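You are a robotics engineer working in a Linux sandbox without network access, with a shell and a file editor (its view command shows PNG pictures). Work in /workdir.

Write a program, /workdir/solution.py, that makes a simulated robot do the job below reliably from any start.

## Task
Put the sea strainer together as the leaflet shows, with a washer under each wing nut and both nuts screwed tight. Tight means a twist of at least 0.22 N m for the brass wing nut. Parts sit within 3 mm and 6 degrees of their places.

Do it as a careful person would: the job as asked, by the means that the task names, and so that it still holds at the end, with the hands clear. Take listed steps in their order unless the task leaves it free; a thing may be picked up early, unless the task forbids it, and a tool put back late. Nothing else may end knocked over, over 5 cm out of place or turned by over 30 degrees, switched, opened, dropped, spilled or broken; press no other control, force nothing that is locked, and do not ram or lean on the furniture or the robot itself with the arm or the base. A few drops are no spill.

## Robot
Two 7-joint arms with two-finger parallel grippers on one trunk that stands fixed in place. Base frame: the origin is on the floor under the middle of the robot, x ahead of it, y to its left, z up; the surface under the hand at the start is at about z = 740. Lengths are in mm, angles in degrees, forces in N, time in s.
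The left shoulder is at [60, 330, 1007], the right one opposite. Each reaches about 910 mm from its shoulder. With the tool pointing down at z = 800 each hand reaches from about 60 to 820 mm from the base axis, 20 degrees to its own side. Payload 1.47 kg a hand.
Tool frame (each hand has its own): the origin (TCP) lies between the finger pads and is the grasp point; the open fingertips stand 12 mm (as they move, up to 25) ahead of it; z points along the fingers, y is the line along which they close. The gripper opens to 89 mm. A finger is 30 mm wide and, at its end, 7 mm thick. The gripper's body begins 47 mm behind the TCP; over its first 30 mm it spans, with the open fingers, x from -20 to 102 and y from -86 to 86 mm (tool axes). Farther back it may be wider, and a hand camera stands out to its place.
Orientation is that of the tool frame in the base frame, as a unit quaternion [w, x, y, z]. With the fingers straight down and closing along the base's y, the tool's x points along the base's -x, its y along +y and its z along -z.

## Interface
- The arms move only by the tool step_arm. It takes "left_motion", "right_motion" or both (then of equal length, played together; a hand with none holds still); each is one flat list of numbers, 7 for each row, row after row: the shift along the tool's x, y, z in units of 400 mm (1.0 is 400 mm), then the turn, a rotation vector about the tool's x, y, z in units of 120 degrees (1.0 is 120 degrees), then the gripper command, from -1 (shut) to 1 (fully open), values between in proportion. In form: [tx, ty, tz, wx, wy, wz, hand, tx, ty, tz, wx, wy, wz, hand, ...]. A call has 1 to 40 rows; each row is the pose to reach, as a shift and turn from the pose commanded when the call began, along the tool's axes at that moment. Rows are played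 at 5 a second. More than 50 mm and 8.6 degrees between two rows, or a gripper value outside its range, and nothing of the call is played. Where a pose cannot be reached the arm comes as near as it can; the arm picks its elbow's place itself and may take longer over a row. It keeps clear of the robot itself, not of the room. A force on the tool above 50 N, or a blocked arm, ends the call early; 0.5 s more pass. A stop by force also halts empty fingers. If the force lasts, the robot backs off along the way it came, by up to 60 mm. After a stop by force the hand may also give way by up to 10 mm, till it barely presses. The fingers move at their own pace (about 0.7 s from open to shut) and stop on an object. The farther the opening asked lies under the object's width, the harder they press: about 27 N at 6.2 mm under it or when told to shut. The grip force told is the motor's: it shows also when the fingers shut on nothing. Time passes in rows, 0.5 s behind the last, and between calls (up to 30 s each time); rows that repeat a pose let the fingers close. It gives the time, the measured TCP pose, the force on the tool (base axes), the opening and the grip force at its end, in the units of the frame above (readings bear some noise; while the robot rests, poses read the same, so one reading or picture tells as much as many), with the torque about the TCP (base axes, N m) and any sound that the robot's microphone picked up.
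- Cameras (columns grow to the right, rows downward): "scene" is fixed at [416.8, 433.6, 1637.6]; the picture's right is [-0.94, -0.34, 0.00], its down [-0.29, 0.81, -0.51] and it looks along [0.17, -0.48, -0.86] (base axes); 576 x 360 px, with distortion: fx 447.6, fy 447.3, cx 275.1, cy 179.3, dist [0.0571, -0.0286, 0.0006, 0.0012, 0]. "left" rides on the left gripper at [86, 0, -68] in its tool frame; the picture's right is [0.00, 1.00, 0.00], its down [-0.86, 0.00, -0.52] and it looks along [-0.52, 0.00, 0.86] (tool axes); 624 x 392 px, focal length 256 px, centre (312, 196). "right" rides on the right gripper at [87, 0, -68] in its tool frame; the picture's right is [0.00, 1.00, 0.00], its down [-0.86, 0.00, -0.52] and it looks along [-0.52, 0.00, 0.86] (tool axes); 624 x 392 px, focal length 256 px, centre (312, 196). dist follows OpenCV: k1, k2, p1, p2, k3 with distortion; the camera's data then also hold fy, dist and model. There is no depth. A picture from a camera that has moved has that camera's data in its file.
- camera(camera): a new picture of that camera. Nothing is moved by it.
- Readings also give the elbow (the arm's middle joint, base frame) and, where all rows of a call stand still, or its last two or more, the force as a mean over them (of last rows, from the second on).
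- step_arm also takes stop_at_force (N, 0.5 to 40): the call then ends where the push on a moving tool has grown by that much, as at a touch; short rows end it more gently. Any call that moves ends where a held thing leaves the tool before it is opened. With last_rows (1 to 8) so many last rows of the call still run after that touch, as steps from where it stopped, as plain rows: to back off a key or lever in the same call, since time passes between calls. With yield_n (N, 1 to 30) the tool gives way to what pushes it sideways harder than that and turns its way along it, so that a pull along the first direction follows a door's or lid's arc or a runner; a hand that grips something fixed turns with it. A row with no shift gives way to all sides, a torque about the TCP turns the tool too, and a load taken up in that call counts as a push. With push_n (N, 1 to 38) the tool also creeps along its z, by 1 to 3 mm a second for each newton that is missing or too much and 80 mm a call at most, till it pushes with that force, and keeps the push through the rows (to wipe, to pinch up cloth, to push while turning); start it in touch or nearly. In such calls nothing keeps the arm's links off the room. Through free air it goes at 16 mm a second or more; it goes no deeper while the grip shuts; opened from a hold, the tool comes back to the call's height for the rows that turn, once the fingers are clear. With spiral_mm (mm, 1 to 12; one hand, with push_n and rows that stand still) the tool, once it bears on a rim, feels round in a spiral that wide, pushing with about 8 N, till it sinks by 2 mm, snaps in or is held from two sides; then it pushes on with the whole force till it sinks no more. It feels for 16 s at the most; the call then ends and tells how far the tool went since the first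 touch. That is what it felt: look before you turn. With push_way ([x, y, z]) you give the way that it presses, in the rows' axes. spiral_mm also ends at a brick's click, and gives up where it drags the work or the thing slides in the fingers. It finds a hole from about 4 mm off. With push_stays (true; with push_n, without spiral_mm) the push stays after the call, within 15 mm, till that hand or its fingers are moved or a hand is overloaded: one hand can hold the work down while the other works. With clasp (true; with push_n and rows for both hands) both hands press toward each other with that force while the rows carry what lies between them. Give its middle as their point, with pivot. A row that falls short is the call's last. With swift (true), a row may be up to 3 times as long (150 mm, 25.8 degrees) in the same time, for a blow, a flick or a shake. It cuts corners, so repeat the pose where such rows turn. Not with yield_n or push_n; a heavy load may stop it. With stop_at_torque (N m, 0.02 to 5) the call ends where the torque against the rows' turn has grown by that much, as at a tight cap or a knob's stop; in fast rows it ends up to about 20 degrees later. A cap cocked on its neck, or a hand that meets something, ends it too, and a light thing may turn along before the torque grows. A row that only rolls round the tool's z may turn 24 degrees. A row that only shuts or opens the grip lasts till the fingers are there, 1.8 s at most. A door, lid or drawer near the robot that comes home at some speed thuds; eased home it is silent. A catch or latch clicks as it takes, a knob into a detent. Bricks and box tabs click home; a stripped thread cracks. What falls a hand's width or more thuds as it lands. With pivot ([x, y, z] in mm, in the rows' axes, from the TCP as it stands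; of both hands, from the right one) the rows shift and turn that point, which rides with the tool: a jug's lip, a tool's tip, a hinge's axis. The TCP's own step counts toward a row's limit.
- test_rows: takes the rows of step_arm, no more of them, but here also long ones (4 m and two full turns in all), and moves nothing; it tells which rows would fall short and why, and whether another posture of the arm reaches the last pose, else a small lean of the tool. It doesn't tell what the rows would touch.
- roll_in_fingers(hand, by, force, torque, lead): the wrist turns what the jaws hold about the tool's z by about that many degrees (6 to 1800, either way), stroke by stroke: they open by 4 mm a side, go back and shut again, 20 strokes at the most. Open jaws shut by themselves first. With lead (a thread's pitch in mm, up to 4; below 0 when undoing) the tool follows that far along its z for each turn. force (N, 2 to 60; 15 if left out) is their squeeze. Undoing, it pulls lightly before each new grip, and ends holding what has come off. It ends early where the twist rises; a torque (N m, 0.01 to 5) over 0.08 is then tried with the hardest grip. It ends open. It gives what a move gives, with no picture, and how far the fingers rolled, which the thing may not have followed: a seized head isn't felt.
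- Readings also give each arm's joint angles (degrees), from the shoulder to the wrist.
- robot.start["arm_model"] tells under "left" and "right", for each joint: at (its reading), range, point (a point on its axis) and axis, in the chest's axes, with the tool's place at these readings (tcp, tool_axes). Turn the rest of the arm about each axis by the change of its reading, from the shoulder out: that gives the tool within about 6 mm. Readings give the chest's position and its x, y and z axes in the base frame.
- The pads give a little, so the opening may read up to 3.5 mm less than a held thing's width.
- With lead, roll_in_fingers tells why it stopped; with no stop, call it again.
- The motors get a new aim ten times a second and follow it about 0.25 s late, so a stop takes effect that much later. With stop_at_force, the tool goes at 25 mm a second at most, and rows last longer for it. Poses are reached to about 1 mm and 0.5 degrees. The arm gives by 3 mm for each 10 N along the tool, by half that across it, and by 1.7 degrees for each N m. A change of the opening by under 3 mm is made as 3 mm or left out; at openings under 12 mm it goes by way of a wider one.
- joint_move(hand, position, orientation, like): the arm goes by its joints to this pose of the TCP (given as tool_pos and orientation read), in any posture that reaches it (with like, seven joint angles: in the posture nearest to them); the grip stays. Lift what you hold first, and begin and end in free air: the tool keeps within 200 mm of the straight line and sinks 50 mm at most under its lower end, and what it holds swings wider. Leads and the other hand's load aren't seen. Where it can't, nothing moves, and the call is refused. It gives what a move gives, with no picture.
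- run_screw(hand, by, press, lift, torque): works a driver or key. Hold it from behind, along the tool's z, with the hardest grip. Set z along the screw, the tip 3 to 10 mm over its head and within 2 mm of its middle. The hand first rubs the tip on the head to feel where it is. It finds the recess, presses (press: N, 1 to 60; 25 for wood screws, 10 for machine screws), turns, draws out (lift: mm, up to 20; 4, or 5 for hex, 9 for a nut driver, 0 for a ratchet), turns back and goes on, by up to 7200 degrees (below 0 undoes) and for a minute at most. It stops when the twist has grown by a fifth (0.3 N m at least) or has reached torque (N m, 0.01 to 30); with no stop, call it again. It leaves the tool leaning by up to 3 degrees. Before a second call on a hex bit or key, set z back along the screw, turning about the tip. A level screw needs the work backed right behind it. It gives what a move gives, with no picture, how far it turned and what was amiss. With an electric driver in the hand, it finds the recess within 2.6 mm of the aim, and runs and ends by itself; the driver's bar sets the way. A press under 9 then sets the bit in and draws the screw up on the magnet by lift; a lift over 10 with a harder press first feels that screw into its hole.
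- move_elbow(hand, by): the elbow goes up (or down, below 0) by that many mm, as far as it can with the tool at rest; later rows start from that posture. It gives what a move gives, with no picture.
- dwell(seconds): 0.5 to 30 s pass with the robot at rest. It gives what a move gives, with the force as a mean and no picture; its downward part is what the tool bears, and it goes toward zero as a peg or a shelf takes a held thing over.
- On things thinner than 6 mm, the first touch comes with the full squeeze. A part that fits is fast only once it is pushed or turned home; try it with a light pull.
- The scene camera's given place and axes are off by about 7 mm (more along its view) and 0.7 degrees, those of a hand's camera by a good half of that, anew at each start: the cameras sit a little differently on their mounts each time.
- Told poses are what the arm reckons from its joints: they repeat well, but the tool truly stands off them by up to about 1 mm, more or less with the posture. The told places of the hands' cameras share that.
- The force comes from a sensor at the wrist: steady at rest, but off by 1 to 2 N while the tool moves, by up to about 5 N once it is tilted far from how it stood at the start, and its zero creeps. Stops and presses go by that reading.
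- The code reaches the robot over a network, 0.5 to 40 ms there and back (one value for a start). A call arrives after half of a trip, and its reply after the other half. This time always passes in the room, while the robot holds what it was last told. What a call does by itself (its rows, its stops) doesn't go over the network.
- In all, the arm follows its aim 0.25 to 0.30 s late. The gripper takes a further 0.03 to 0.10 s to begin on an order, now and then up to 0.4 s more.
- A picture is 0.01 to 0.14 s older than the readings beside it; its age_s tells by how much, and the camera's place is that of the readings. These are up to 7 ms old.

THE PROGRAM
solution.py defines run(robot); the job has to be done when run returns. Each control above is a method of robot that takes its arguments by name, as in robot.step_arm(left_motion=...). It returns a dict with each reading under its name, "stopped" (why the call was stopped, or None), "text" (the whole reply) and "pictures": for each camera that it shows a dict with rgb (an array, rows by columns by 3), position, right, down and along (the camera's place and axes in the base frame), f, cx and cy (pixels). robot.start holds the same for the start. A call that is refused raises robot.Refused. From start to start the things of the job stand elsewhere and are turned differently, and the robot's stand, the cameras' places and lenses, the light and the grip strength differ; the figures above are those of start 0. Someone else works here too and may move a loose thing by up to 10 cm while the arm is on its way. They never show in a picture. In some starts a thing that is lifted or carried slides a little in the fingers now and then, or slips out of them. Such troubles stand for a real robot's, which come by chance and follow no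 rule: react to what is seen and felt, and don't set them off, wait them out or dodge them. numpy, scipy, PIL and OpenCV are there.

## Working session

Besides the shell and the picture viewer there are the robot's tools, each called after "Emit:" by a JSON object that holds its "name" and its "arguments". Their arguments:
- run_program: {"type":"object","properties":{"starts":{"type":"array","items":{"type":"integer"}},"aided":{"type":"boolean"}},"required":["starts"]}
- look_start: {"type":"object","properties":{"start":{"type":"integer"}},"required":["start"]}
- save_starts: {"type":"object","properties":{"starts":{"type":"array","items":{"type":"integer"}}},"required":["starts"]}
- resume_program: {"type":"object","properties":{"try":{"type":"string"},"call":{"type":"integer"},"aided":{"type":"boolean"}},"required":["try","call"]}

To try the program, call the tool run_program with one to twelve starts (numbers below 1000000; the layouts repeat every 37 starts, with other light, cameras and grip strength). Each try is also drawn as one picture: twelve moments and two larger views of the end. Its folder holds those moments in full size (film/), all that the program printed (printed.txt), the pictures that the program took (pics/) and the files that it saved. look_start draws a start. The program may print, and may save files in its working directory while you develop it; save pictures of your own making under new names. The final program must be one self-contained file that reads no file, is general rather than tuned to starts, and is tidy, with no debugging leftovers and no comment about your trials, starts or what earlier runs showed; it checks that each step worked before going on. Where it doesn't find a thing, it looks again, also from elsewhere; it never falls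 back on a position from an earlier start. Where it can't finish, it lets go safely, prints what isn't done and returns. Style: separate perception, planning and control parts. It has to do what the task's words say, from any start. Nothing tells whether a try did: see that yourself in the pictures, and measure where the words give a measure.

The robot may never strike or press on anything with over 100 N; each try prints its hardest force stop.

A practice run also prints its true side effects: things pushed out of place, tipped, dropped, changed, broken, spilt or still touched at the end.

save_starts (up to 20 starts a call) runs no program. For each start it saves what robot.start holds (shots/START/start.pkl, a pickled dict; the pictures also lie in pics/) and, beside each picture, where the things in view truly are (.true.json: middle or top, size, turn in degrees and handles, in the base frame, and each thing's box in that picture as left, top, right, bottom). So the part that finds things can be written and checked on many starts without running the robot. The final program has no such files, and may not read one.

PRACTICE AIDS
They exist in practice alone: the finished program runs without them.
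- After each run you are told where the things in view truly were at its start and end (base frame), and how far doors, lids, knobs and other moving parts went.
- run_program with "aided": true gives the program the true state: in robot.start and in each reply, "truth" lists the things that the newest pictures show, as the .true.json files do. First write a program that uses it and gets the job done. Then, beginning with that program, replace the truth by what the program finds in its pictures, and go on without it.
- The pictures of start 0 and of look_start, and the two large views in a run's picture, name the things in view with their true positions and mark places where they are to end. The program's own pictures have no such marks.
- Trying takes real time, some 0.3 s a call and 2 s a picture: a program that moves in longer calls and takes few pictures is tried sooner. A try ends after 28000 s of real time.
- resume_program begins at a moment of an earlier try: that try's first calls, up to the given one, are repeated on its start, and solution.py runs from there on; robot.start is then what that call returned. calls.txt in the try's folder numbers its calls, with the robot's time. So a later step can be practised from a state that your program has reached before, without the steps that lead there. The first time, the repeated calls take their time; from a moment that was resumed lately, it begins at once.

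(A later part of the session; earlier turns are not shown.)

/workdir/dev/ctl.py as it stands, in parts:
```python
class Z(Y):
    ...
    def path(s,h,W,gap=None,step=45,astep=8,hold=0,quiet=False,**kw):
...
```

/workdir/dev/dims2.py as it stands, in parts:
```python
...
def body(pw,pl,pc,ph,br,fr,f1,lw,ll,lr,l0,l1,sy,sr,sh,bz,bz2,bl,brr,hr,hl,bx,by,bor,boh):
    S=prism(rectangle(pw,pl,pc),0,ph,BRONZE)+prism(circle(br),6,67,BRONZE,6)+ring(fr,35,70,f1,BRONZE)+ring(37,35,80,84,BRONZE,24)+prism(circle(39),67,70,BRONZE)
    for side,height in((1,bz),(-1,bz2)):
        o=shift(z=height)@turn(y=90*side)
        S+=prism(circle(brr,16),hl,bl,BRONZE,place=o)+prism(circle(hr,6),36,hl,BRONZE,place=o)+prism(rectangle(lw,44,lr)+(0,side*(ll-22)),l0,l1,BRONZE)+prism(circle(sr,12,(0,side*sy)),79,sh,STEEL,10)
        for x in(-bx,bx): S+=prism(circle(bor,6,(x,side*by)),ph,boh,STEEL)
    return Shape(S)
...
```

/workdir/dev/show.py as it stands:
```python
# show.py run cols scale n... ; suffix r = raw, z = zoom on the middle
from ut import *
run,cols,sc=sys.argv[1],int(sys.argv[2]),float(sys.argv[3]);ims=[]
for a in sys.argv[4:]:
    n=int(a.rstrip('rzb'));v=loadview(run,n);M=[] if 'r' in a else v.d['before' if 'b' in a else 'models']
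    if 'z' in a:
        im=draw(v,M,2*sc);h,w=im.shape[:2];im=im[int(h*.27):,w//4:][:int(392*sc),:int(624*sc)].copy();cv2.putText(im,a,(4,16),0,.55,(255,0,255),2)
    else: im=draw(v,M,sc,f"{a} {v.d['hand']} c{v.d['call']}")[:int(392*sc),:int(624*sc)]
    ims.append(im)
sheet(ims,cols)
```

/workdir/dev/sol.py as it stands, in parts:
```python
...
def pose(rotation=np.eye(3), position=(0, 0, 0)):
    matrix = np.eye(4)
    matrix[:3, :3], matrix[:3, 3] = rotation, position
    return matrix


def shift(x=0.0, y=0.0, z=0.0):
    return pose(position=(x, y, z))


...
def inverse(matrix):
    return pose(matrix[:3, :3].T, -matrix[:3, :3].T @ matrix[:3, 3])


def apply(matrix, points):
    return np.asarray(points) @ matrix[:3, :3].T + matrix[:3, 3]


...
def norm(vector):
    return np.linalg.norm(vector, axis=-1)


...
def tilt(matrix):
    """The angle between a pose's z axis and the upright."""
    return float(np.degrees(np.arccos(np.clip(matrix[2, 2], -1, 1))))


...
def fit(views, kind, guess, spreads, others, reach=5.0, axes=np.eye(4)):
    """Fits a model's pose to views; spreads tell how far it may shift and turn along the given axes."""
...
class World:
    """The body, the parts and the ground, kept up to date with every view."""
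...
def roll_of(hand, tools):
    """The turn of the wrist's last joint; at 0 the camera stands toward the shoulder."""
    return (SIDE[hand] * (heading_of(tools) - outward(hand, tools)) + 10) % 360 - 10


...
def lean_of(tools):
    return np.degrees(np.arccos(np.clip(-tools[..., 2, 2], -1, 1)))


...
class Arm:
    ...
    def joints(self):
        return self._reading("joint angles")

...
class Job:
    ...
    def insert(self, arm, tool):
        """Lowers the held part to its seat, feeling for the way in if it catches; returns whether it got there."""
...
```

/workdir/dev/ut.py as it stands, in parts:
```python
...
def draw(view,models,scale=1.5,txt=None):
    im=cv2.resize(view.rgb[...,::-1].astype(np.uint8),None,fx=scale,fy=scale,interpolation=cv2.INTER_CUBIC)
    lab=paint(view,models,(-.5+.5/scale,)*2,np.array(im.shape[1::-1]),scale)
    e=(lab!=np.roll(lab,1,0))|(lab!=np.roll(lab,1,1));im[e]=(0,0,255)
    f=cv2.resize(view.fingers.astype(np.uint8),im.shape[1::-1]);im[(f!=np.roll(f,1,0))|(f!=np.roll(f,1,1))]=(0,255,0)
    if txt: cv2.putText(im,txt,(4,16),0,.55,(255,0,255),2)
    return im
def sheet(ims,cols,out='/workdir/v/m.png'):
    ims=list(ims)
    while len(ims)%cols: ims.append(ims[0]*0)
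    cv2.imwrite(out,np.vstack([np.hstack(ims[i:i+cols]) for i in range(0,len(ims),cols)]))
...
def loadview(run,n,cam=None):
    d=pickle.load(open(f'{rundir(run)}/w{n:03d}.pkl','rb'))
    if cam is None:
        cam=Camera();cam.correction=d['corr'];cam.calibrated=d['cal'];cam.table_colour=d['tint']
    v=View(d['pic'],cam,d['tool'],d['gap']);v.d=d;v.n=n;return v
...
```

```bash
cd /workdir; cut -c1-190 runs/028_start32/printed.txt | grep -v "on_seat" | sed -n '10,125p'; tail -12 runs/028_start32/joints.txt
```

```text
[31]    washer 0.86 [ 585.2 -197.4  750.2] tl3 | err[0.2 0.6 1.2] tl0
[31]    washer 0.91 [ 582.9 -143.9  747.1] tl0 | err[-0.1 -0.9 -1.9] tl0
[31] == install ('basket',) clock 37.0 real 38 cpu 14
[37] take v11 right [365.7  83.3 834.1] hd-165 ln1 seats w8 e0 c4 sc0.76 [366.5  83.8 782.7] tl1 | err[ 0.5 -0.2 -0.3] tl0 dyaw0.3
[40]   closed 8.1 28.3 z 834.4 F [ 0.  -0.1  0.3]
[42]   held v12 0.60/0.7 slid [-0.8 -0.1  0.5] [0.3 0.1 0.8] [366.2  83.5 799.3] tl1 | err[ 0.2 -0.5 -0.7] tl0 dyaw-1.0
[44]     STOP stopped in row 7 (right hand): the held thing left the tool; the commanded pose is now the measured one
Trying again: the basket slipped out of the fingers.
[44]   lost basket v12 [439.3  58.  841.1]
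[54] take v15 right [410.7  67.2 834.2] hd174 ln1 seats w8 e0 c0 sc0.70 [411.2  67.3 782.8] tl1 | err[ 1.2 -0.7 -0.2] tl0 dyaw-0.9
[57]   closed 8.1 27.8 z 834.0 F [-0.2 -0.1  0.1]
[59]   held v16 0.60/0.7 slid [ 4.  -0.3 -0.1] [0.1 4.1 0.2] [412.   66.7 798.4] tl5 | err[ 2.  -0.3 -0.6] tl0 dyaw0.2
[62]   held v17 0.81/0.7 slid [-3.9 -0.1 -0. ] [-0.2 -3.2  0.3] [570.5  11.  909.4] tl3 | err[ 0.5 -1.  -0.6] tl5 dyaw-0.5
[64]   held v18 0.87/0.7 slid [ 0.5  0.2 -0.1] [0.  0.2 0.3] [571.8   8.6 909.4] tl1 | err[ 0.8 -0.4  0.4] tl2 dyaw-0.7
[68]     the right tool went since the first touch: [-0.6, 1.1, -0.8]
[68]   insert False [570.3   7.8 847.5] hd91 ln1 off [0.5 1.6 5.8] F [0.8 0.4 3.2] gap 8.1
[70]   held v19 0.80/0.7 slid [2.4 0.7 3.6] [-0.4  1.1  0.3] [571.1   9.4 907.8] tl2 | err[ 1.1 -1.6  1.8] tl0 dyaw-1.1
[73]   held v20 0.82/0.7 slid [-0.4 -0.2  1.3] [-0.   0.3  0.2] [570.3   9.4 907.5] tl0 | err[ 0.3 -0.6  0.5] tl2 dyaw-1.1
[76]   insert True [569.9   7.5 852.4] hd91 ln3 off [0.3 1.  1.6] F [-0.1  0.2  0.5] gap 8.1
[76]   let_go [570.2   8.5 854. ] hd91 ln3 gap 8.1 F [-0.1  0.2  0.5]
[84] == install ('seal',) clock 129.4 real 96 cpu 18
[92] take v24 left [604.4 325.5 771.7] hd-120 ln5 seats w10 e0 c1 sc0.85 [571.1 344.5 745.3] tl5 | err[ 0.1  0.5 -1.7] tl5
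Trying again: a finger met something over the seal.
[101] take v26 left [589.6 310.8 771.7] hd-150 ln5 seats w10 e0 c5 sc0.96 [571.2 344.6 745.7] tl5 | err[ 0.2  0.6 -1.3] tl5
Trying again: a finger met something over the seal.
[110] take v28 left [609.8 345.8 771.5] hd-90 ln5 seats w10 e0 c9 sc0.96 [571.2 344.5 745.8] tl5 | err[ 0.2  0.5 -1.2] tl5
[113]   closed 10.3 28.5 z 771.6 F [0.1 0.2 0. ]
[115]   held v29 0.97/0.8 slid [ 1.3 -0.2  0.1] [ 0.2 -0.6  0.6] [571.  345.4 761.8] tl6 | err[ 0.   0.4 -1.2] tl5
[118]   held v30 0.96/0.8 slid [ 0.   0.  -0.3] [ 0.2 -0.1  0.7] [571.4   8.6 867.3] tl0 | err[ 0.4  0.6 -0.7] tl1
[121]   insert True [605.8  -9.3 848.8] hd-119 ln1 off [0.7 0.  0.7] F [ 0.2 -0.3  0.3] gap 10.3
[121]   let_go [606.5  -9.3 849.5] hd-119 ln1 gap 10.3 F [ 0.2 -0.3  0.3]
[130] == install ('lid',) clock 178.0 real 131 cpu 21
[136] take v34 left [648.1 149.9 779.2] hd60 ln1 seats w50 e0 c0 sc0.94 [648.2 149.7 757.7] tl1 | err[ 1.2  0.7 -0.3] tl0
[139]   closed 48.3 28.2 z 779.0 F [ 0.  -0.1 -0.1]
[141]   held v35 0.97/0.8 slid [ 1.1 -0.3 -0.1] [-0.2  0.1  0.9] [647.5 149.  774. ] tl0 | err[ 0.5 -0.  -0. ] tl0
[144]   held v36 0.96/0.8 slid [-0.5  0.1 -0.1] [-0.   0.2  0. ] [571.   11.3 884. ] tl0 | err[-0.   0.3  0. ] tl0
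[147]   insert True [570.7  10.5 855.7] hd46 ln0 off [ 0.6 -0.1  0.5] F [ 0.5 -0.1 -0.1] gap 48.3
[147]   let_go [571.3  10.4 856.2] hd46 ln1 gap 48.3 F [ 0.5 -0.1 -0.1]
[151] == install ('yoke',) clock 199.3 real 152 cpu 22
[159] take v39 right [ 690.1 -192.3  763.8] hd-67 ln4 seats w70 e0 c0 sc0.94 [ 690.  -191.3  748.4] tl4 | err[-0.  -1.3 -1.6] tl4 dyaw-0.4
[162]   closed 69.9 28.5 z 764.0 F [ 0.  -0.1  0.2]
[164]   held v40 0.95/0.9 slid [ 0.1 -0.2 -0.2] [ 0.3 -0.3 -0.2] [ 689.7 -191.6  765.6] tl4 | err[ 0.7 -1.6 -1.4] tl4 dyaw-0.4
[167]   held v41 0.97/0.9 slid [-0.5  0.1  4.6] [-0.2  0.2 -2.9] [570.2  10.6 865.7] tl0 | err[ 0.2 -1.4 -1.3] tl1 dyaw-0.7
[169]   held v42 0.97/0.9 slid [0.1 0.1 0.3] [-0.1 -0.1 -0.1] [570.9   8.4 870.8] tl0 | err[-0.1 -1.6 -1.2] tl0 dyaw-0.4
[172]   insert True [570.3   8.6 855.5] hd-94 ln0 off [ 0.6 -0.1 -1.1] F [-0.2  0.1 -1.5] gap 69.9
[172]   let_go [570.9   8.5 854.4] hd-94 ln0 gap 69.9 F [-0.2  0.1 -1.5]
[176] == install ('washer', 1) clock 229.5 real 176 cpu 23
[182] take v45 right [ 584.  -199.2  769.7] hd180 ln3 seats w24 e0 c0 sc0.93 [ 585.2 -198.9  749.1] tl3 | err[ 0.2 -0.9  0.1] tl0
[185]   closed 23.9 28.2 z 769.6 F [-0.2  0.2  0.2]
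[187]   held v46 0.92/0.9 slid [-0.5  0.1  0.4] [-0.4 -2.7 -0.2] [ 585.1 -199.2  764.4] tl1 | err[ 0.1 -0.2 -0.6] tl2
[190]   held v47 0.95/0.9 slid [-1.2 -0.2  0.4] [-0.1  0.9 -0.3] [572.1  77.3 866.7] tl1 | err[ 0.1 -1.7 -1.3] tl2
[193]   insert True [570.6  77.7 868.1] hd-91 ln2 off [ 0.1 -0.9  0.8] F [-0.2 -0.1 -0.1] gap 23.9
[193]   let_go [570.7  76.8 868.9] hd-90 ln2 gap 23.9 F [-0.2 -0.1 -0.1]
[197] == install ('washer', -1) clock 252.3 real 197 cpu 25
[203] take v50 right [ 582.  -143.1  769.5] hd180 ln3 seats w24 e0 c25 sc0.93 [ 583.  -143.2  748.9] tl3 | err[ 0.  -0.2 -0.1] tl0
[206]   closed 23.7 27.8 z 769.4 F [-0.3 -0.1  0.2]
[208]   held v51 0.90/0.9 slid [ 0.1 -0.2  0.2] [ 0.2 -2.3  0.7] [ 583.3 -142.9  765.2] tl1 | err[ 0.3 -0.9 -0.8] tl1
[211]   held v52 0.90/0.9 slid [-1.   0.3  0.2] [0.5 1.2 0.8] [570.8 -59.  866.7] tl1 | err[ 0.8 -1.  -0.3] tl1
[214]   insert True [569.8 -58.8 868. ] hd-89 ln1 off [-0.1  0.1  0.4] F [ 0.5 -0.2  0.7] gap 23.7
[214]   let_go [569.7 -58.7 868.4] hd-88 ln2 gap 23.7 F [ 0.5 -0.2  0.7]
[218] == install ('nut', 1) clock 276.1 real 216 cpu 27
[224] take v55 right [ 470.7 -267.1  768.4] hd-101 ln16 DETOUR w39 e0 c96 sc0.89 [ 470.  -270.9  748.3] tl77 | err[-0.  -2.9 -0.7] tl90 dyaw-1.0
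[227]   closed 39.1 27.1 z 768.7 F [-0.1  0.3  0.5]
[229]   held v56 0.98/0.9 slid [-0.3 -0.2 -1.9] [ -0.5 -13.2   1. ] [ 470.1 -271.1  766.3] tl89 | err[-0.9 -2.1 -0.7] tl90 dyaw-0.6
[232]   let_go [422.4 -84.2 765.4] hd-60 ln58 gap 39.1 F [-0.4  0.8  0.3]
[240] take v58 right [414.4 -73.1 765.7] hd-151 ln0 seats w18 e0 c0 sc0.91 [414.3 -73.2 748.7] tl0 | err[-0.7 -1.2 -2.3] tl0 dyaw-0.6
[243]   closed 17.9 27.6 z 765.2 F [0.1 0.2 1.2]
[245]   held v59 0.95/0.8 slid [-1.2  0.1 -0.2] [-0.1 -2.2 -0.3] [412.8 -74.1 766.6] tl3 | err[-1.2 -1.1 -2.4] tl0 dyaw-0.4
[249]   held v60 0.89/0.8 slid [-0.  -0.2 -0.1] [ 0.2 -1.   0.3] [570.9  77.3 879.4] tl1 | err[ 1.9 -1.7 -2.6] tl3 dyaw-0.4
[253]     the right tool went since the first touch: [2.2, -1.3, -10.8] / STOP stopped in row 5 (right hand): it sank and bears again, or is held from two sides; the commanded pose is now th
[253]   insert True [570.   77.4 874.1] hd-45 ln3 off [ 1.6 -1.2 -0.8] F [0.6 0.6 1.1] gap 17.9
[254]   let_go [571.   76.6 871.8] hd115 ln3 gap 17.9 F [-1.6  1.9  2.4]
[258] == screw (1, 0.3) clock 330.5 real 254 cpu 30
[261]   untwist right [ 23.2 -51.3 -27.6 134.5 -21.   93.4 128.6] -> [-23.1 -43.    0.2 135.9   0.2  87.2 101.6]
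[337] == install ('nut', -1) clock 438.8 real 310 cpu 31
[344] take v75 left [ 488.8 -137.9  767.6] hd41 ln16 DETOUR w39 e0 c110 sc0.93 [ 491.8 -135.3  748.9] tl90 | err[-0.2 -0.3 -0.1] tl90 dyaw-0.9
[347]   closed 39.1 27.5 z 768.0 F [-0.7  0.2  2.2]
[349]   held v76 0.96/0.9 slid [-0.6  0.1  0.1] [-0.4 -0.7 -0.9] [ 492.5 -135.1  764.5] tl90 | err[ 0.5 -0.1 -0.5] tl90 dyaw-1.1
[353]   let_go [380.9 -12.6 765.9] hd60 ln58 gap 39.1 F [ 0.   2.1 -0.5]
[361] take v78 left [374.6 -23.9 766.7] hd150 ln2 seats w18 e0 c0 sc0.92 [374.1 -23.4 749.7] tl2 | err[ 0.1  0.6 -1.3] tl0 dyaw-0.8
[364]   closed 17.9 28.1 z 765.8 F [-0.4 -0.8  2.6]
[366]   held v79 0.98/0.8 slid [-0.  -0.6 -0.1] [-0.2 -0.2 -0.2] [374.2 -22.5 767.3] tl2 | err[ 0.2  0.5 -1.7] tl0 dyaw-0.7
[369]   held v80 0.97/0.8 slid [ 0.2  0.3 -0.1] [-0.1  0.4  0.1] [571.3 -58.4 877. ] tl1 | err[ 0.3  0.6 -1. ] tl2 dyaw-0.2
[373]     the left tool went since the first touch: [-0.5, 0.7, -9.4] / STOP stopped in row 5 (left hand): it sank and bears again, or is held from two sides; the commanded pose is now the m
[373]   insert True [571.5 -57.3 873.8] hd-135 ln0 off [-0.6 -0.1  0.4] F [ 0.2 -0.2 -0.1] gap 17.9
[374]   let_go [569.2 -58.5 873.4] hd24 ln1 gap 17.9 F [-3.6  0.4  3.2]
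[378] == screw (-1, 0.3) clock 493.0 real 345 cpu 33
[456] == screw (-1, -5.0, 1) clock 598.8 real 400 cpu 34
[471] == screw (1, -5.0, 1) clock 620.4 real 414 cpu 34
[488] == screw (-1, -5.0, 1) clock 645.8 real 435 cpu 34
[502]     STOP stopped in row 2 (right hand): the held thing left the tool; the commanded pose is now the measured one
[504]   stroke stop roll 181
[505] == tighten (1,) clock 668.9 real 450 cpu 35
[509]   untwist right [ 31.7 -54.9 -31.1 133.9 -25.2  96.4  33.2] -> [-24.4 -43.    1.2 135.9   0.8  87.2   0.3]
[515]   untwist left [-87.6 -60.6  34.9 133.5  30.8 100.5   5.4] -> [-22.5 -43.2  -0.2 136.1   0.1  87.   45.6]
[519]   wind from 0.01 roll 225
[543]     STOP stopped in row 2 (left hand): the held thing left the tool; the commanded pose is now the measured one
[552]   wind_up True 0.5 14.7 15.5 roll 56
[553]     STOP stopped in row 3 (left hand): the held thing left the tool; the commanded pose is now the measured one
[555]   stroke stop roll 72
[556] == tighten (-1,) clock 731.6 real 513 cpu 35
[565]   wind from 0.01 roll 195
[575]   wind_up True 0.5 14.7 16.1 roll 248
[576]     STOP stopped in row 3 (right hand): the held thing left the tool; the commanded pose is now the measured one
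[578]   stroke stop roll 231
[579] == tighten (1,) clock 757.7 real 533 cpu 35
[588]   untwist left [-84.1 -59.1  33.6 134.7  29.4  98.5  35.8] -> [-23.  -43.    0.1 135.8   0.1  87.3  73.6]
[592]   wind from 0.01 roll 254
[617]     STOP stopped in row 2 (left hand): the held thing left the tool; the commanded pose is now the measured one
[623]     STOP stopped in row 2 (left hand): the held thing left the tool; the commanded pose is now the measured one
[648]     STOP stopped in row 2 (left hand): the held thing left the tool; the commanded pose is now the measured one
[649]   wind_up False 0.12 9.9 7.4 roll 24
[650]     STOP stopped in row 3 (left hand): the held thing left the tool; the commanded pose is now the measured one
Trying again: a wing nut is not tight yet.
[652] == tighten (1,) clock 844.4 real 637 cpu 36
Trying again: the left arm fell short of its pose.
(647, 'left', [576.7, 86.3, 884.0], [0.003, -0.022, 1.0, 0.006], [-23.7, 42.2, 63.8, 96.9, -41.6, 67.8, -126.2], [275.1, 373.1, 1207.9])
(648, 'left', [575.0, 84.8, 883.8], [0.0, 0.01, 1.0, 0.004], [-24.2, 42.7, 64.5, 97.0, -41.6, 68.0, -129.7], [275.9, 375.1, 1207.0])
(649, 'left', [575.0, 85.4, 884.2], [-0.001, 0.016, 1.0, 0.004], [-24.1, 42.7, 64.4, 96.8, -41.6, 68.3, -130.4], [275.9, 375.1, 1207.0])
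(650, 'left', [575.0, 83.8, 884.1], [0.005, -0.131, 0.991, 0.006], [-22.3, 40.2, 61.4, 97.5, -39.2, 66.2, -114.7], [269.8, 365.9, 1215.2])
(651, 'left', [576.4, 82.0, 881.0], [0.007, -0.132, 0.991, -0.002], [-22.6, 40.4, 61.3, 98.0, -39.3, 65.0, -114.5], [270.9, 368.0, 1214.0])
(652, 'left', [577.1, 82.6, 880.2], [0.005, -0.138, 0.99, -0.001], [-22.4, 40.5, 61.0, 97.8, -39.1, 65.0, -114.1], [271.2, 366.8, 1213.0])
(654, 'left', [565.5, 72.2, 886.3], [0.005, 0.996, -0.086, -0.006], [-1.9, 27.0, 33.8, 99.5, -16.3, 58.9, 27.6], [233.0, 307.0, 1248.1])
(655, 'left', [564.8, 71.6, 887.8], [0.001, 0.993, 0.118, -0.01], [2.0, 26.2, 29.3, 98.9, -13.7, 59.4, 49.5], [230.1, 298.1, 1249.9])
(657, 'left', [564.9, 71.5, 888.1], [0.001, 0.993, 0.117, -0.01], [2.0, 26.2, 29.4, 98.9, -13.7, 59.4, 49.4], [230.1, 298.1, 1249.9])
(659, 'left', [564.9, 71.5, 888.0], [0.001, 0.993, 0.117, -0.01], [1.9, 26.2, 29.4, 98.9, -13.7, 59.4, 49.4], [230.1, 298.1, 1249.9])
(661, 'left', [564.9, 71.5, 888.1], [0.001, 0.993, 0.117, -0.01], [2.0, 26.2, 29.4, 98.9, -13.7, 59.4, 49.4], [230.1, 298.1, 1249.9])
(663, 'left', [302.1, 429.1, 1067.8], [0.0, 0.855, 0.519, -0.007], [-26.3, -42.2, 2.6, 135.7, 1.9, 87.3, 38.0], [-81.1, 258.0, 1259.0])
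```

```bash
cd /workdir/dev; python show.py 028_start2 2 1 22z 23z 22zr 23zr; cp ../v/m.png ../v/m1.png; python show.py 028_start1 2 1 22z 23z 22zr 23zr; head -32 ../runs/028_start2/printed.txt | cut -c1-190;  head -24 ../runs/028_start1/printed.txt | cut -c1-190
```

```text
[3]   untwist right [ 26.5 -53.1 -29.1 134.6 -22.7  94.3 -91.1] -> [ -19.7  -43.2   -1.7  136.1   -1.4   87.1 -118.4]
[31] body [570.2 -40.5 740. ] 0.00 [(array([-1.3,  0.3, -6.4]), [0.55, -0.26, -0.06]), (array([-1. ,  6.3,  0. ]), [0.34, -0.16, 0.47])]
[31]    yoke 0.87 [ 663.9 -214.1  745.4] tl7 | err[ 0.9 -2.1 -3.6] tl7 dyaw-0.3
[31]    lid 0.89 [374.2 -78.4 739.6] tl179 | err[ -2.8  -0.4 -18.4] tl0
[31]    basket 0.85 [606.2 136.6 783.1] tl0 | err[-0.8 -1.4  0.1] tl0 dyaw-9.4
[31]    seal 0.68 [560.7 274.  746.1] tl6 | err[-0.3 -3.  -0.9] tl6
[31]    nut 0.88 [432.6  42.  746.5] tl89 | err[-1.4 -0.  -2.5] tl90 dyaw-0.4
[31]    nut 0.69 [ 399.1 -243.   750.3] tl17 | err[2.1 3.  1.3] tl90 dyaw17.7
[31]    washer 0.90 [ 585.8 -189.2  754. ] tl2 | err[0.8 2.8 5. ] tl0
[31]    washer 0.91 [ 586.  -244.8  753.7] tl3 | err[1.  3.2 4.7] tl0
[31] == install ('basket',) clock 34.0 real 41 cpu 18
[40] take v11 left [605.8 138.9 832.9] hd163 ln1 seats w8 e0 c0 sc0.74 [606.2 138.7 781.5] tl1 | err[-0.8  0.7 -1.5] tl0 dyaw-1.1
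[43]   closed 8.0 28.1 z 833.1 F [ 0.1 -0.5 -0.2]
[45]   held v12 0.66/0.7 slid [ 3.4 -0.5 -0.9] [-0.2  3.8 -0.4] [606.9 138.2 799.5] tl4 | err[-0.1  1.2 -0.5] tl0 dyaw0.1
[48]   held v13 0.84/0.7 slid [-2.2 -0.3  0.1] [-0.3 -1.7  0.2] [570.1 -38.9 910.4] tl1 | err[ 1.1  1.1 -0.6] tl4 dyaw-0.2
[51]   insert True [567.8 -42.  847.2] hd90 ln2 off [ 0.6 -0.3  1.4] F [1.2 0.6 0.1] gap 8.0
[51]   let_go [568.4 -42.3 848.6] hd90 ln2 gap 8.0 F [1.2 0.6 0.1]
[55]   on_seat v14 0.72/0.7 [ 0.2 -3.7 -0.5] [571.  -40.  795.6] tl4 | err[ 1.   0.  -1.4] tl0 dyaw-1.1
[58]   on_seat v15 0.65/0.7 [0.9 1.4 1.1] [570.  -39.1 797.4] tl1 | err[-0.   0.9  0.4] tl0 dyaw-0.1
[58] == install ('seal',) clock 88.0 real 73 cpu 20
[66] take v17 left [596.5 265.1 772.4] hd-105 ln6 seats w10 e0 c1 sc0.83 [559.8 275.4 745.7] tl6 | err[-1.2 -1.6 -1.3] tl6
Trying again: a finger met something over the seal.
[75] take v19 left [596.4 285.8 774. ] hd-75 ln6 seats w10 e0 c2 sc0.81 [560.1 275.4 746.9] tl6 | err[-0.9 -1.6 -0.1] tl6
[78]   closed 10.9 27.8 z 773.9 F [-1.2  0.7  0.7]
[80]   held v20 0.90/0.7 slid [-2.3 -0.7  1.2] [1.  0.5 1.1] [560.3 272.7 760.9] tl6 | err[-0.7 -2.3 -1.1] tl5
[83]   held v21 0.89/0.8 slid [ 0.1 -0.2  0.1] [ 0.1 -0.  -0.4] [568.7 -39.9 868.4] tl0 | err[-2.3 -1.9 -1.6] tl0
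[86]   insert True [608.7 -49.1 850.2] hd-104 ln2 off [ 0.1 -0.3 -1. ] F [-1.   0.2  2.6] gap 10.4
[86]   let_go [608.8 -49.4 849.2] hd-104 ln2 gap 10.4 F [-1.   0.2  2.6]
[90]   on_seat v22 0.85/0.8 [ 1.4  0.2 -0.2] [570.4 -41.6 821.3] tl2 | err[-0.6 -1.6 -0.7] tl0
[94]   on_seat v23 0.72/0.9 [ 0.2 -0.8  2.4] [571.1 -41.2 823.8] tl4 | err[ 0.1 -1.2  1.8] tl0
Trying again: the seal does not sit in its place.
[100] take v25 left [532.1 -39.5 845.7] hd90 ln2 seats w10 e0 c2 sc0.72 [571.9 -40.2 821.7] tl2 | err[ 0.9 -0.2 -0.3] tl0
[3]   untwist right [ 33.8 -56.5 -32.2 134.  -26.5  97.  -86.2] -> [ -19.4  -43.2   -2.   136.    -1.5   87.2 -118.3]
[21]   untwist left [ 19.6 -50.6 -26.1 135.5 -19.5  91.7 134.3] -> [-23.2 -43.3   0.5 136.1   0.2  87.  109.8]
[33] body [731.1  -8.8 740. ] 179.95 [(array([-3.8, -0.7,  0.6]), [-0.11, -0.18, 0.08]), (array([-0.1,  0.4,  2.3]), [0.46, -0.08, 0.37])]
[33]    yoke 0.89 [625.8 215.  746.3] tl2 | err[ 1.8  4.  -5.7] tl0 dyaw-0.2
[33]    lid 0.77 [ 725.9 -171.1  759.7] tl2 | err[1.9 2.9 1.7] tl0
[33]    basket 0.73 [586.1 -41.7 782.4] tl1 | err[ 2.1  1.3 -0.6] tl0 dyaw-0.2
[33]    seal 0.85 [ 670.3 -296.6  748.5] tl1 | err[ 3.3  3.4 -1.5] tl0
[33]    nut 0.77 [527.   96.3 747.2] tl90 | err[ 2.   1.3 -1.8] tl90 dyaw-0.9
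[33]    nut 0.85 [561.9  36.1 748.4] tl92 | err[ 0.9  1.1 -0.6] tl90 dyaw-0.2
[33]    washer 0.65 [715.9 190.3 753.2] tl1 | err[ 0.9 -7.7  4.2] tl0
[33]    washer 0.70 [717.  135.5 754.9] tl1 | err[ 0.  -7.5  5.9] tl0
[33] == install ('basket',) clock 38.7 real 40 cpu 13
[39] take v11 right [583.5 -41.  832.5] hd-179 ln1 DETOUR w8 e0 c90 sc0.73 [584.6 -41.  781.1] tl1 | err[ 0.6  2.  -1.9] tl0 dyaw-1.0
[42]   closed 8.1 26.4 z 832.3 F [-0.2 -0.1  0. ]
[44]   held v12 0.67/0.7 slid [-6.3 -0.3  0.2] [-0.9 -4.3  0.1] [582.4 -40.1 798.6] tl3 | err[-2.6  0.9 -2.4] tl0 dyaw0.1
[47]   let_go [ 511.6 -345.2  833.9] hd60 ln5 gap 8.1 F [ 0.  -0.2  0. ]
[56] take v14 right [ 508.2 -351.6  835.5] hd-122 ln34 seats w8 e0 c50 sc0.67 [ 507.6 -352.3  781.8] tl1 | err[-2.4 -1.3 -1.2] tl0 dyaw-1.9
[59]   closed 8.1 26.1 z 835.0 F [-0.1 -0.2  0.1]
[61]   held v15 0.84/0.9 slid [-0.9 -0.6 -0. ] [0.1 0.3 0.6] [ 506.5 -352.7  800.1] tl1 | err[-2.5 -2.7 -0.9] tl0 dyaw-1.3
[65]   held v16 0.87/0.9 slid [ 0.7 -0.4 -1.3] [-0.2  0.8 -0.1] [733.1 -11.4 910.8] tl0 | err[ 1.1  2.6 -0.2] tl2 dyaw-0.8
[68]   insert True [729.1 -11.5 848.5] hd90 ln36 off [-0.4  1.2  1.5] F [-0.4 -0.3  0.7] gap 8.1
[68]   let_go [728.7 -10.3 850. ] hd91 ln36 gap 8.1 F [-0.4 -0.3  0.7]
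[72]   on_seat v17 0.83/0.2 [0.8 0.5 0. ] [730.8  -7.8 796.9] tl0 | err[ 1.8  1.2 -0.1] tl0 dyaw0.9
[72] == install ('seal',) clock 107.4 real 82 cpu 17
```

View /workdir/v/m1.png

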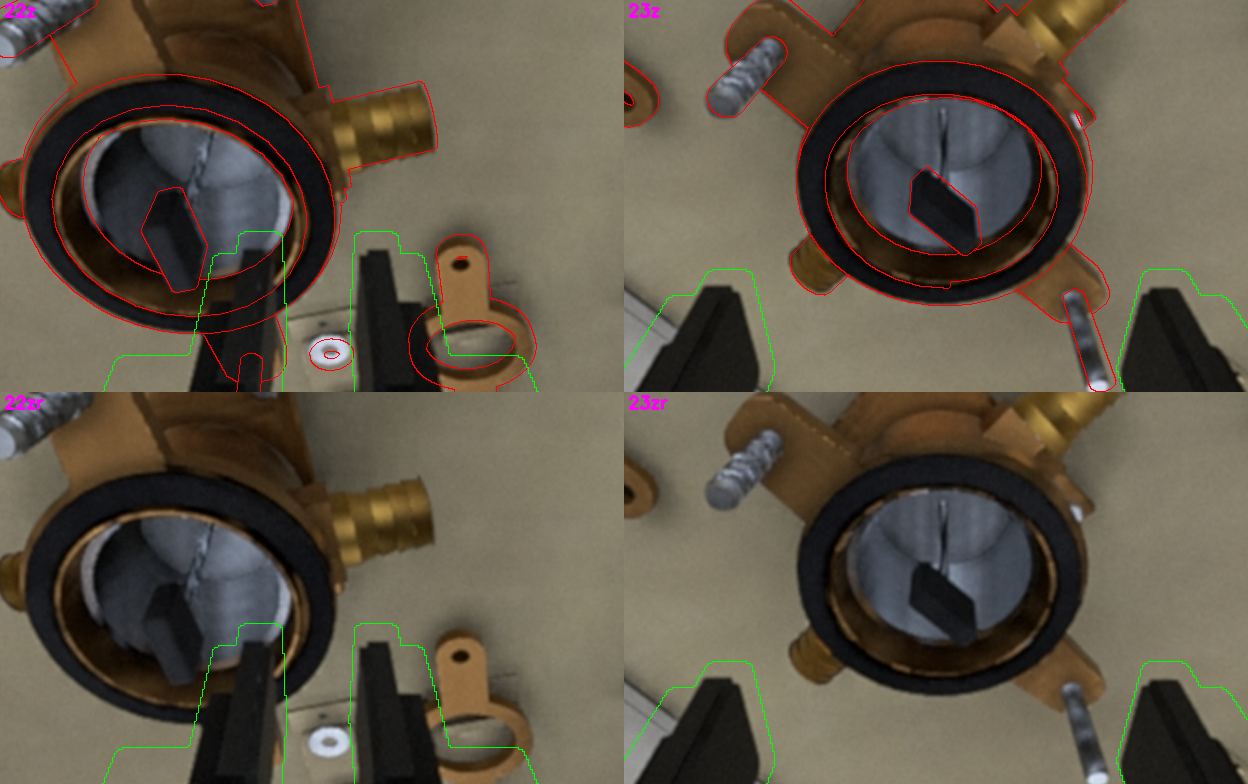

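```bash
cd /workdir; python - <<'E'
import sys;sys.path.insert(0,'dev')
from ut import *
for l in open('runs/028_start32/joints.txt'):
    c,h,p,q,j,e=eval(l)
    if (516<=c<=555 or 589<=c<=650) and (c%2==0 or c<524 or 589<c<598):
        T=pose(Rotation.from_quat([q[1],q[2],q[3],q[0]]).as_matrix(),p);tip=apply(T,(0,0,25))
        print(c,h,tip,'ln%.1f'%lean_of(T),'roll %.0f'%roll_of(h,T),j)
E
sed -n '/tighten (1,) clock 668/,/tighten (-1/p' runs/028_start32/printed.txt | cut -c1-170
```

```text
517 left [568.3  76.5 866.4] ln0.3 roll 225 [3.1, 25.4, 27.4, 99.2, -13.3, 59.0, 54.0]
518 left [570.6  77.7 855.6] ln0.3 roll 226 [3.4, 26.4, 26.9, 99.5, -13.8, 57.7, 54.7]
519 left [570.9  78.  855.5] ln0.4 roll 226 [3.6, 26.2, 26.8, 99.8, -14.2, 57.4, 55.1]
520 left [570.9  78.  855.2] ln0.2 roll 180 [-2.3, 27.7, 33.7, 99.7, -18.0, 57.9, 11.4]
521 left [571.1  77.9 855.2] ln0.2 roll 176 [-2.7, 27.8, 34.3, 99.7, -18.3, 58.0, 8.0]
522 left [571.   77.9 855.2] ln0.3 roll 172 [-3.2, 28.0, 34.9, 99.7, -18.7, 58.1, 4.3]
523 left [571.   77.8 855.2] ln0.2 roll 168 [-3.8, 28.2, 35.5, 99.7, -19.0, 58.1, 0.5]
524 left [571.   77.7 855.2] ln0.2 roll 164 [-4.3, 28.3, 36.2, 99.7, -19.4, 58.2, -3.2]
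526 left [570.8  77.7 855.2] ln0.1 roll 156 [-5.3, 28.7, 37.5, 99.7, -20.2, 58.3, -11.0]
528 left [570.8  77.6 855.1] ln0.1 roll 148 [-6.3, 29.1, 38.7, 99.7, -20.9, 58.5, -18.2]
530 left [570.7  77.6 855.1] ln0.1 roll 140 [-7.3, 29.5, 40.0, 99.6, -21.8, 58.7, -25.6]
532 left [570.7  77.4 855.1] ln0.2 roll 132 [-8.3, 30.0, 41.3, 99.5, -22.6, 59.0, -33.2]
534 left [570.6  77.4 855.1] ln0.2 roll 124 [-9.3, 30.5, 42.6, 99.4, -23.4, 59.4, -40.6]
536 left [570.2  77.1 854.9] ln0.1 roll 116 [-10.1, 30.9, 43.7, 99.3, -24.5, 59.6, -47.7]
538 left [570.1  77.1 854.9] ln0.2 roll 109 [-11.0, 31.5, 45.0, 99.2, -25.4, 60.0, -55.1]
540 left [570.   77.2 854.8] ln0.3 roll 100 [-12.0, 32.1, 46.3, 99.0, -26.4, 60.5, -62.8]
542 left [570.   77.3 854.8] ln0.3 roll 92 [-13.9, 33.3, 49.0, 98.9, -28.4, 61.2, -69.4]
544 left [570.4  78.2 855. ] ln0.1 roll 88 [-14.7, 33.5, 49.9, 99.0, -28.8, 61.2, -73.8]
546 left [570.4  78.1 855.1] ln0.3 roll 80 [-15.4, 34.2, 51.0, 98.7, -29.8, 61.9, -80.9]
548 left [570.4  78.1 855.1] ln0.2 roll 72 [-16.4, 34.9, 52.4, 98.6, -30.9, 62.3, -88.6]
550 left [570.7  78.2 855. ] ln0.4 roll 64 [-17.0, 35.8, 53.5, 98.2, -32.0, 63.0, -95.9]
552 left [570.3  78.3 855. ] ln0.2 roll 56 [-18.0, 36.3, 54.8, 98.4, -32.9, 63.1, -102.7]
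554 left [570.4  78.2 854.1] ln0.2 roll 72 [-15.9, 34.7, 51.6, 98.6, -30.3, 61.9, -88.1]
590 left [570.5  77.  867.6] ln0.3 roll 254 [2.5, 25.4, 28.1, 99.1, -13.9, 58.8, 83.3]
591 left [570.7  78.3 854.7] ln0.3 roll 254 [2.7, 26.2, 27.6, 100.1, -14.4, 57.0, 83.6]
592 left [570.9  77.8 853.7] ln0.3 roll 254 [2.5, 26.5, 27.7, 99.8, -14.0, 57.2, 83.3]
593 left [570.4  78.2 853.7] ln0.4 roll 236 [0.6, 27.1, 30.1, 99.5, -15.5, 57.9, 65.9]
594 left [570.5  78.3 853.7] ln0.2 roll 232 [0.1, 27.1, 30.6, 99.8, -15.8, 57.6, 62.7]
595 left [570.3  78.2 854.1] ln0.1 roll 228 [-0.3, 27.2, 31.2, 99.9, -16.3, 57.6, 58.9]
596 left [570.5  78.4 854.1] ln0.1 roll 224 [-0.8, 27.3, 31.7, 99.9, -16.5, 57.6, 55.3]
597 left [570.3  78.3 854.1] ln0.0 roll 221 [-1.3, 27.4, 32.3, 100.0, -16.9, 57.6, 51.8]
598 left [570.4  78.3 854.1] ln0.1 roll 217 [-1.8, 27.5, 32.9, 99.9, -17.2, 57.6, 47.9]
600 left [570.1  78.1 854. ] ln0.1 roll 209 [-2.6, 27.7, 34.0, 100.0, -17.9, 57.7, 41.2]
602 left [566.1  77.5 853.6] ln1.0 roll 201 [-3.3, 28.4, 35.3, 99.4, -18.6, 59.2, 33.1]
604 left [563.3  78.  852.8] ln1.3 roll 193 [-4.5, 28.6, 36.7, 99.7, -19.1, 59.5, 25.3]
606 left [560.6  79.4 852.3] ln1.8 roll 185 [-5.5, 28.8, 38.0, 99.9, -19.8, 60.0, 17.7]
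608 left [558.5  81.1 851.8] ln2.1 roll 177 [-6.6, 29.1, 39.2, 100.0, -20.5, 60.6, 10.2]
610 left [555.9  83.4 850.5] ln2.7 roll 168 [-8.9, 30.0, 42.2, 100.1, -22.6, 61.5, 3.2]
612 left [555.3  86.2 849.9] ln3.0 roll 160 [-9.9, 30.4, 43.4, 100.2, -23.7, 62.0, -4.6]
614 left [559.7  92.6 849.2] ln2.7 roll 151 [-11.5, 31.0, 44.4, 100.0, -24.6, 62.0, -13.0]
616 left [561.1  94.6 849.2] ln2.7 roll 144 [-12.5, 31.3, 45.5, 100.2, -25.5, 62.0, -19.7]
618 left [562.   96.8 846.1] ln2.8 roll 139 [-12.9, 31.8, 45.6, 100.1, -25.8, 62.0, -24.1]
620 left [564.4  98.5 846. ] ln2.4 roll 132 [-14.0, 32.2, 46.7, 100.3, -26.7, 61.7, -30.9]
622 left [566.6 100.2 845.7] ln2.2 roll 124 [-14.9, 32.6, 47.7, 100.3, -28.0, 61.7, -38.0]
624 left [569.3 101.2 845.1] ln2.5 roll 120 [-14.6, 33.3, 47.6, 99.4, -28.4, 62.4, -42.1]
626 left [572.1 101.7 844.5] ln2.0 roll 112 [-15.9, 33.7, 48.9, 99.7, -29.5, 61.8, -49.4]
628 left [573.9 101.7 844.9] ln2.0 roll 104 [-16.5, 34.8, 50.0, 98.9, -30.6, 62.6, -56.8]
630 left [575.8 102.5 844.7] ln1.7 roll 96 [-17.4, 35.4, 51.1, 98.8, -31.6, 62.8, -64.3]
632 left [577.8 103.7 844.7] ln1.8 roll 87 [-18.2, 36.3, 52.3, 98.3, -32.8, 63.4, -71.7]
634 left [580.1 104.  844.4] ln1.8 roll 80 [-18.8, 36.9, 53.3, 98.3, -34.2, 63.5, -78.6]
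636 left [581.7 104.1 844.7] ln1.7 roll 72 [-19.7, 37.7, 54.4, 98.1, -35.3, 63.7, -86.0]
638 left [584.  103.9 844.5] ln1.5 roll 64 [-21.3, 39.2, 56.8, 97.9, -37.7, 64.3, -92.6]
640 left [585.9 103.9 844.5] ln1.7 roll 56 [-21.5, 40.3, 57.8, 97.1, -38.9, 65.3, -100.1]
642 left [587.9 103.3 844.6] ln1.6 roll 48 [-22.1, 41.2, 58.8, 96.8, -40.0, 65.7, -107.2]
644 left [590.4 102.4 844.5] ln1.9 roll 40 [-22.6, 41.9, 59.9, 96.8, -41.6, 65.8, -114.4]
646 left [591.6 101.  846.9] ln1.6 roll 32 [-23.4, 42.8, 61.3, 96.4, -42.4, 66.3, -122.3]
648 left [575.   85.  858.8] ln0.5 roll 24 [-24.2, 42.7, 64.5, 97.0, -41.6, 68.0, -129.7]
650 left [575.2  84.1 859.1] ln0.9 roll 41 [-22.3, 40.2, 61.4, 97.5, -39.2, 66.2, -114.7]
[505] == tighten (1,) clock 668.9 real 450 cpu 35
[509]   untwist right [ 31.7 -54.9 -31.1 133.9 -25.2  96.4  33.2] -> [-24.4 -43.    1.2 135.9   0.8  87.2   0.3]
[512]   on_seat v103 0.91/0.8 [-0.   0.1 -0.6] [570.5  78.6 851.3] tl0 | err[ 0.5  0.6 -0.7] tl0 dyaw0.2
[515]   untwist left [-87.6 -60.6  34.9 133.5  30.8 100.5   5.4] -> [-22.5 -43.2  -0.2 136.1   0.1  87.   45.6]
[519]   wind from 0.01 roll 225
[543]     STOP stopped in row 2 (left hand): the held thing left the tool; the commanded pose is now the measured one
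[552]   wind_up True 0.5 14.7 15.5 roll 56
[553]     STOP stopped in row 3 (left hand): the held thing left the tool; the commanded pose is now the measured one
[555]   stroke stop roll 72
[556]   on_seat v104 0.93/0.8 [-0.1  0.1 -1.4] [570.7  78.  850.6] tl0 | err[ 0.7 -0.  -1.4] tl0 dyaw-0.7
[556] == tighten (-1,) clock 731.6 real 513 cpu 35
```

View /workdir/runs/028_start32/film.png

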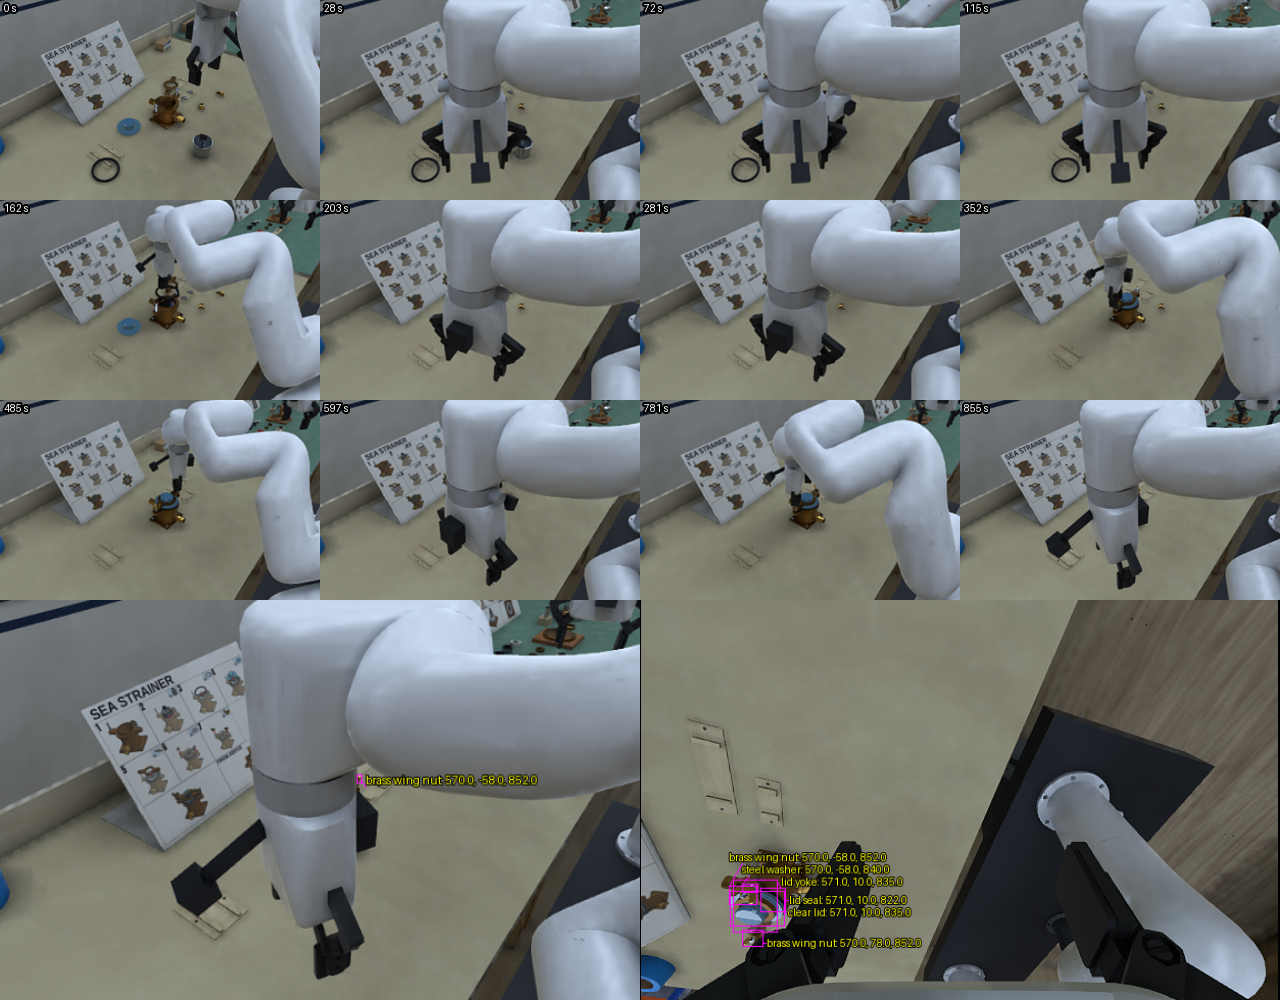

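```bash
cd /workdir/dev; python - <<'E'
from ut import *
ims=[]
for run,n in (('028_start32',16),('028_start32',17),('028_start2',12),('028_start1',12)):
    v=loadview(run,n);ims.append(draw(v,v.d['models'],1,f'{run} {n}'))
sheet(ims,2)
for run,ns in (('023_start8',(22,23)),('028_start1',(22,23)),('028_start2',(22,23)),('028_start32',(31,32)),('021_start7',range(20,26)),('023_start32',range(20,27)),('023_start2',range(20,27))):
    for n in ns:
        v=loadview(run,n);M=v.d['before'];w=World();w.body=M[0][1]
        S=[P for k,P in M if k=='seal']
        if not S or v.d['load'] or norm(S[0][:2,3]-w.body[:2,3])>5: continue
        O=[m for m in M if m[0]!='seal'];b=fit([v],'body',w.body,(0.8,0.8,0.3,0.01,0.01,0.3),M[1:],4.0);seat=b.pose@shift(z=80)
        out=[]
        for sp in ((2,2,2,2,2,.01),(2,2,.3,.3,.3,.01),(2,2,.05,.05,.05,.01)):
            f=fit([v],'seal',seat,sp,O,6.0);o=inverse(seat)@f.pose;out.append('%.2f %s tl%.1f'%(f.score,o[:3,3],tilt(o)))
        print(run,n,'body %.2f'%b.score,(inverse(w.body)@b.pose)[:3,3],' | '.join(out))
E
```

```text
023_start8 22 body 0.80 [ 0.2 -0.1  0. ] 0.89 [ 0.9 -0.  -0.7] tl0.3 | 0.88 [ 1.  -0.  -0.3] tl0.0 | 0.87 [ 1.1  0.  -0. ] tl0.0
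023_start8 23 body 0.81 [-0.5  0.2 -0.3] 0.92 [ 1.1  0.1 -0.1] tl0.5 | 0.92 [ 1.1  0.1 -0.2] tl0.2 | 0.91 [ 1.   0.1 -0. ] tl0.0
028_start1 22 body 0.80 [ 1.3  0.4 -0.2] 0.93 [ 0.4 -0.8 -0.6] tl1.1 | 0.91 [ 0.4 -0.8 -0.3] tl0.2 | 0.90 [ 0.5 -0.8 -0. ] tl0.0
028_start1 23 body 0.77 [-0.3 -0.9 -0.3] 0.90 [ 0.3 -0.9  0.1] tl1.4 | 0.91 [ 0.2 -1.  -0.2] tl0.4 | 0.87 [ 0.3 -0.9 -0. ] tl0.0
028_start2 22 body 0.76 [-0.8 -1.5 -0.3] 0.85 [ 1.4  0.1 -0.3] tl1.9 | 0.87 [ 1.3  0.3 -0.2] tl0.3 | 0.86 [ 1.4  0.5 -0. ] tl0.0
028_start2 23 body 0.74 [ 1.  -0.1 -0.4] 0.85 [ 1.2  0.1 -0.4] tl1.7 | 0.86 [ 1.2  0.2 -0.5] tl0.6 | 0.80 [ 1.2  0.2 -0. ] tl0.0
028_start32 31 body 0.80 [-0.2  0.5 -0.1] 0.85 [ 1.6 -0.   0.2] tl0.6 | 0.89 [1.5 0.  0.1] tl0.2 | 0.90 [ 1.5 -0.   0. ] tl0.0
028_start32 32 body 0.79 [ 0.1 -0.2 -0. ] 0.91 [ 1.2 -0.1  0.4] tl0.6 | 0.94 [ 1.3 -0.1  0.1] tl0.1 | 0.93 [ 1.3 -0.1  0. ] tl0.0
021_start7 21 body 0.79 [-0.2 -0.8 -0.2] 0.91 [-0.9 -2.   1.7] tl2.0 | 0.84 [-1.7 -1.6  0.6] tl0.5 | 0.81 [-1.7 -1.9  0. ] tl0.0
021_start7 22 body 0.77 [ 0.2 -0.7 -0. ] 0.92 [-1.5 -2.   1.8] tl1.9 | 0.84 [-1.2 -1.8  1.1] tl1.0 | 0.71 [-1.3 -1.9  0. ] tl0.0
021_start7 23 body 0.77 [-0.5 -1.2 -0.1] 0.89 [-1.  -1.8  1.1] tl2.5 | 0.83 [-1.  -1.6  0.4] tl0.5 | 0.85 [-1.  -1.7  0. ] tl0.0
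021_start7 24 body 0.77 [-0.2 -1.5 -0.1] 0.90 [-1.  -1.9  1.5] tl2.4 | 0.81 [-1.1 -1.6  0.8] tl0.9 | 0.73 [-1.3 -1.7  0. ] tl0.0
023_start32 24 body 0.83 [-0.1  0.2 -0.3] 0.86 [ 1.  -0.5 -0.5] tl0.4 | 0.85 [ 1.  -0.4 -0.3] tl0.1 | 0.85 [ 1.1 -0.4 -0. ] tl0.0
023_start32 25 body 0.80 [ 0.1  0.4 -0.1] 0.91 [ 0.9 -0.6  0.2] tl0.9 | 0.94 [ 0.9 -0.5 -0.1] tl0.2 | 0.92 [ 0.9 -0.5 -0. ] tl0.0
023_start32 26 body 0.94 [-0.2  0.9  0.2] 0.00 [0. 0. 0.] tl0.0 | 0.00 [0. 0. 0.] tl0.0 | 0.00 [0. 0. 0.] tl0.0
023_start2 23 body 0.81 [ 0.3  0.9 -0.3] 0.88 [-0.7 -1.1  0. ] tl0.3 | 0.89 [-0.7 -1.1 -0.1] tl0.1 | 0.90 [-0.7 -1.1 -0. ] tl0.0
023_start2 24 body 0.79 [ 0.8 -0.3 -0.2] 0.89 [-0.9 -1.4  0.1] tl0.9 | 0.89 [-0.9 -1.3 -0. ] tl0.2 | 0.88 [-0.9 -1.3 -0. ] tl0.0
023_start2 25 body 0.72 [ 0.7  0.1 -0.1] 0.83 [ 1.  -0.8 -1.7] tl0.6 | 0.77 [-1.1 -1.8 -0.2] tl0.1 | 0.79 [-1.4 -1.9 -0. ] tl0.0
023_start2 26 body 0.85 [ 0.9 -0.4  0.1] 0.00 [0. 0. 0.] tl0.0 | 0.00 [0. 0. 0.] tl0.0 | 0.00 [0. 0. 0.] tl0.0
```

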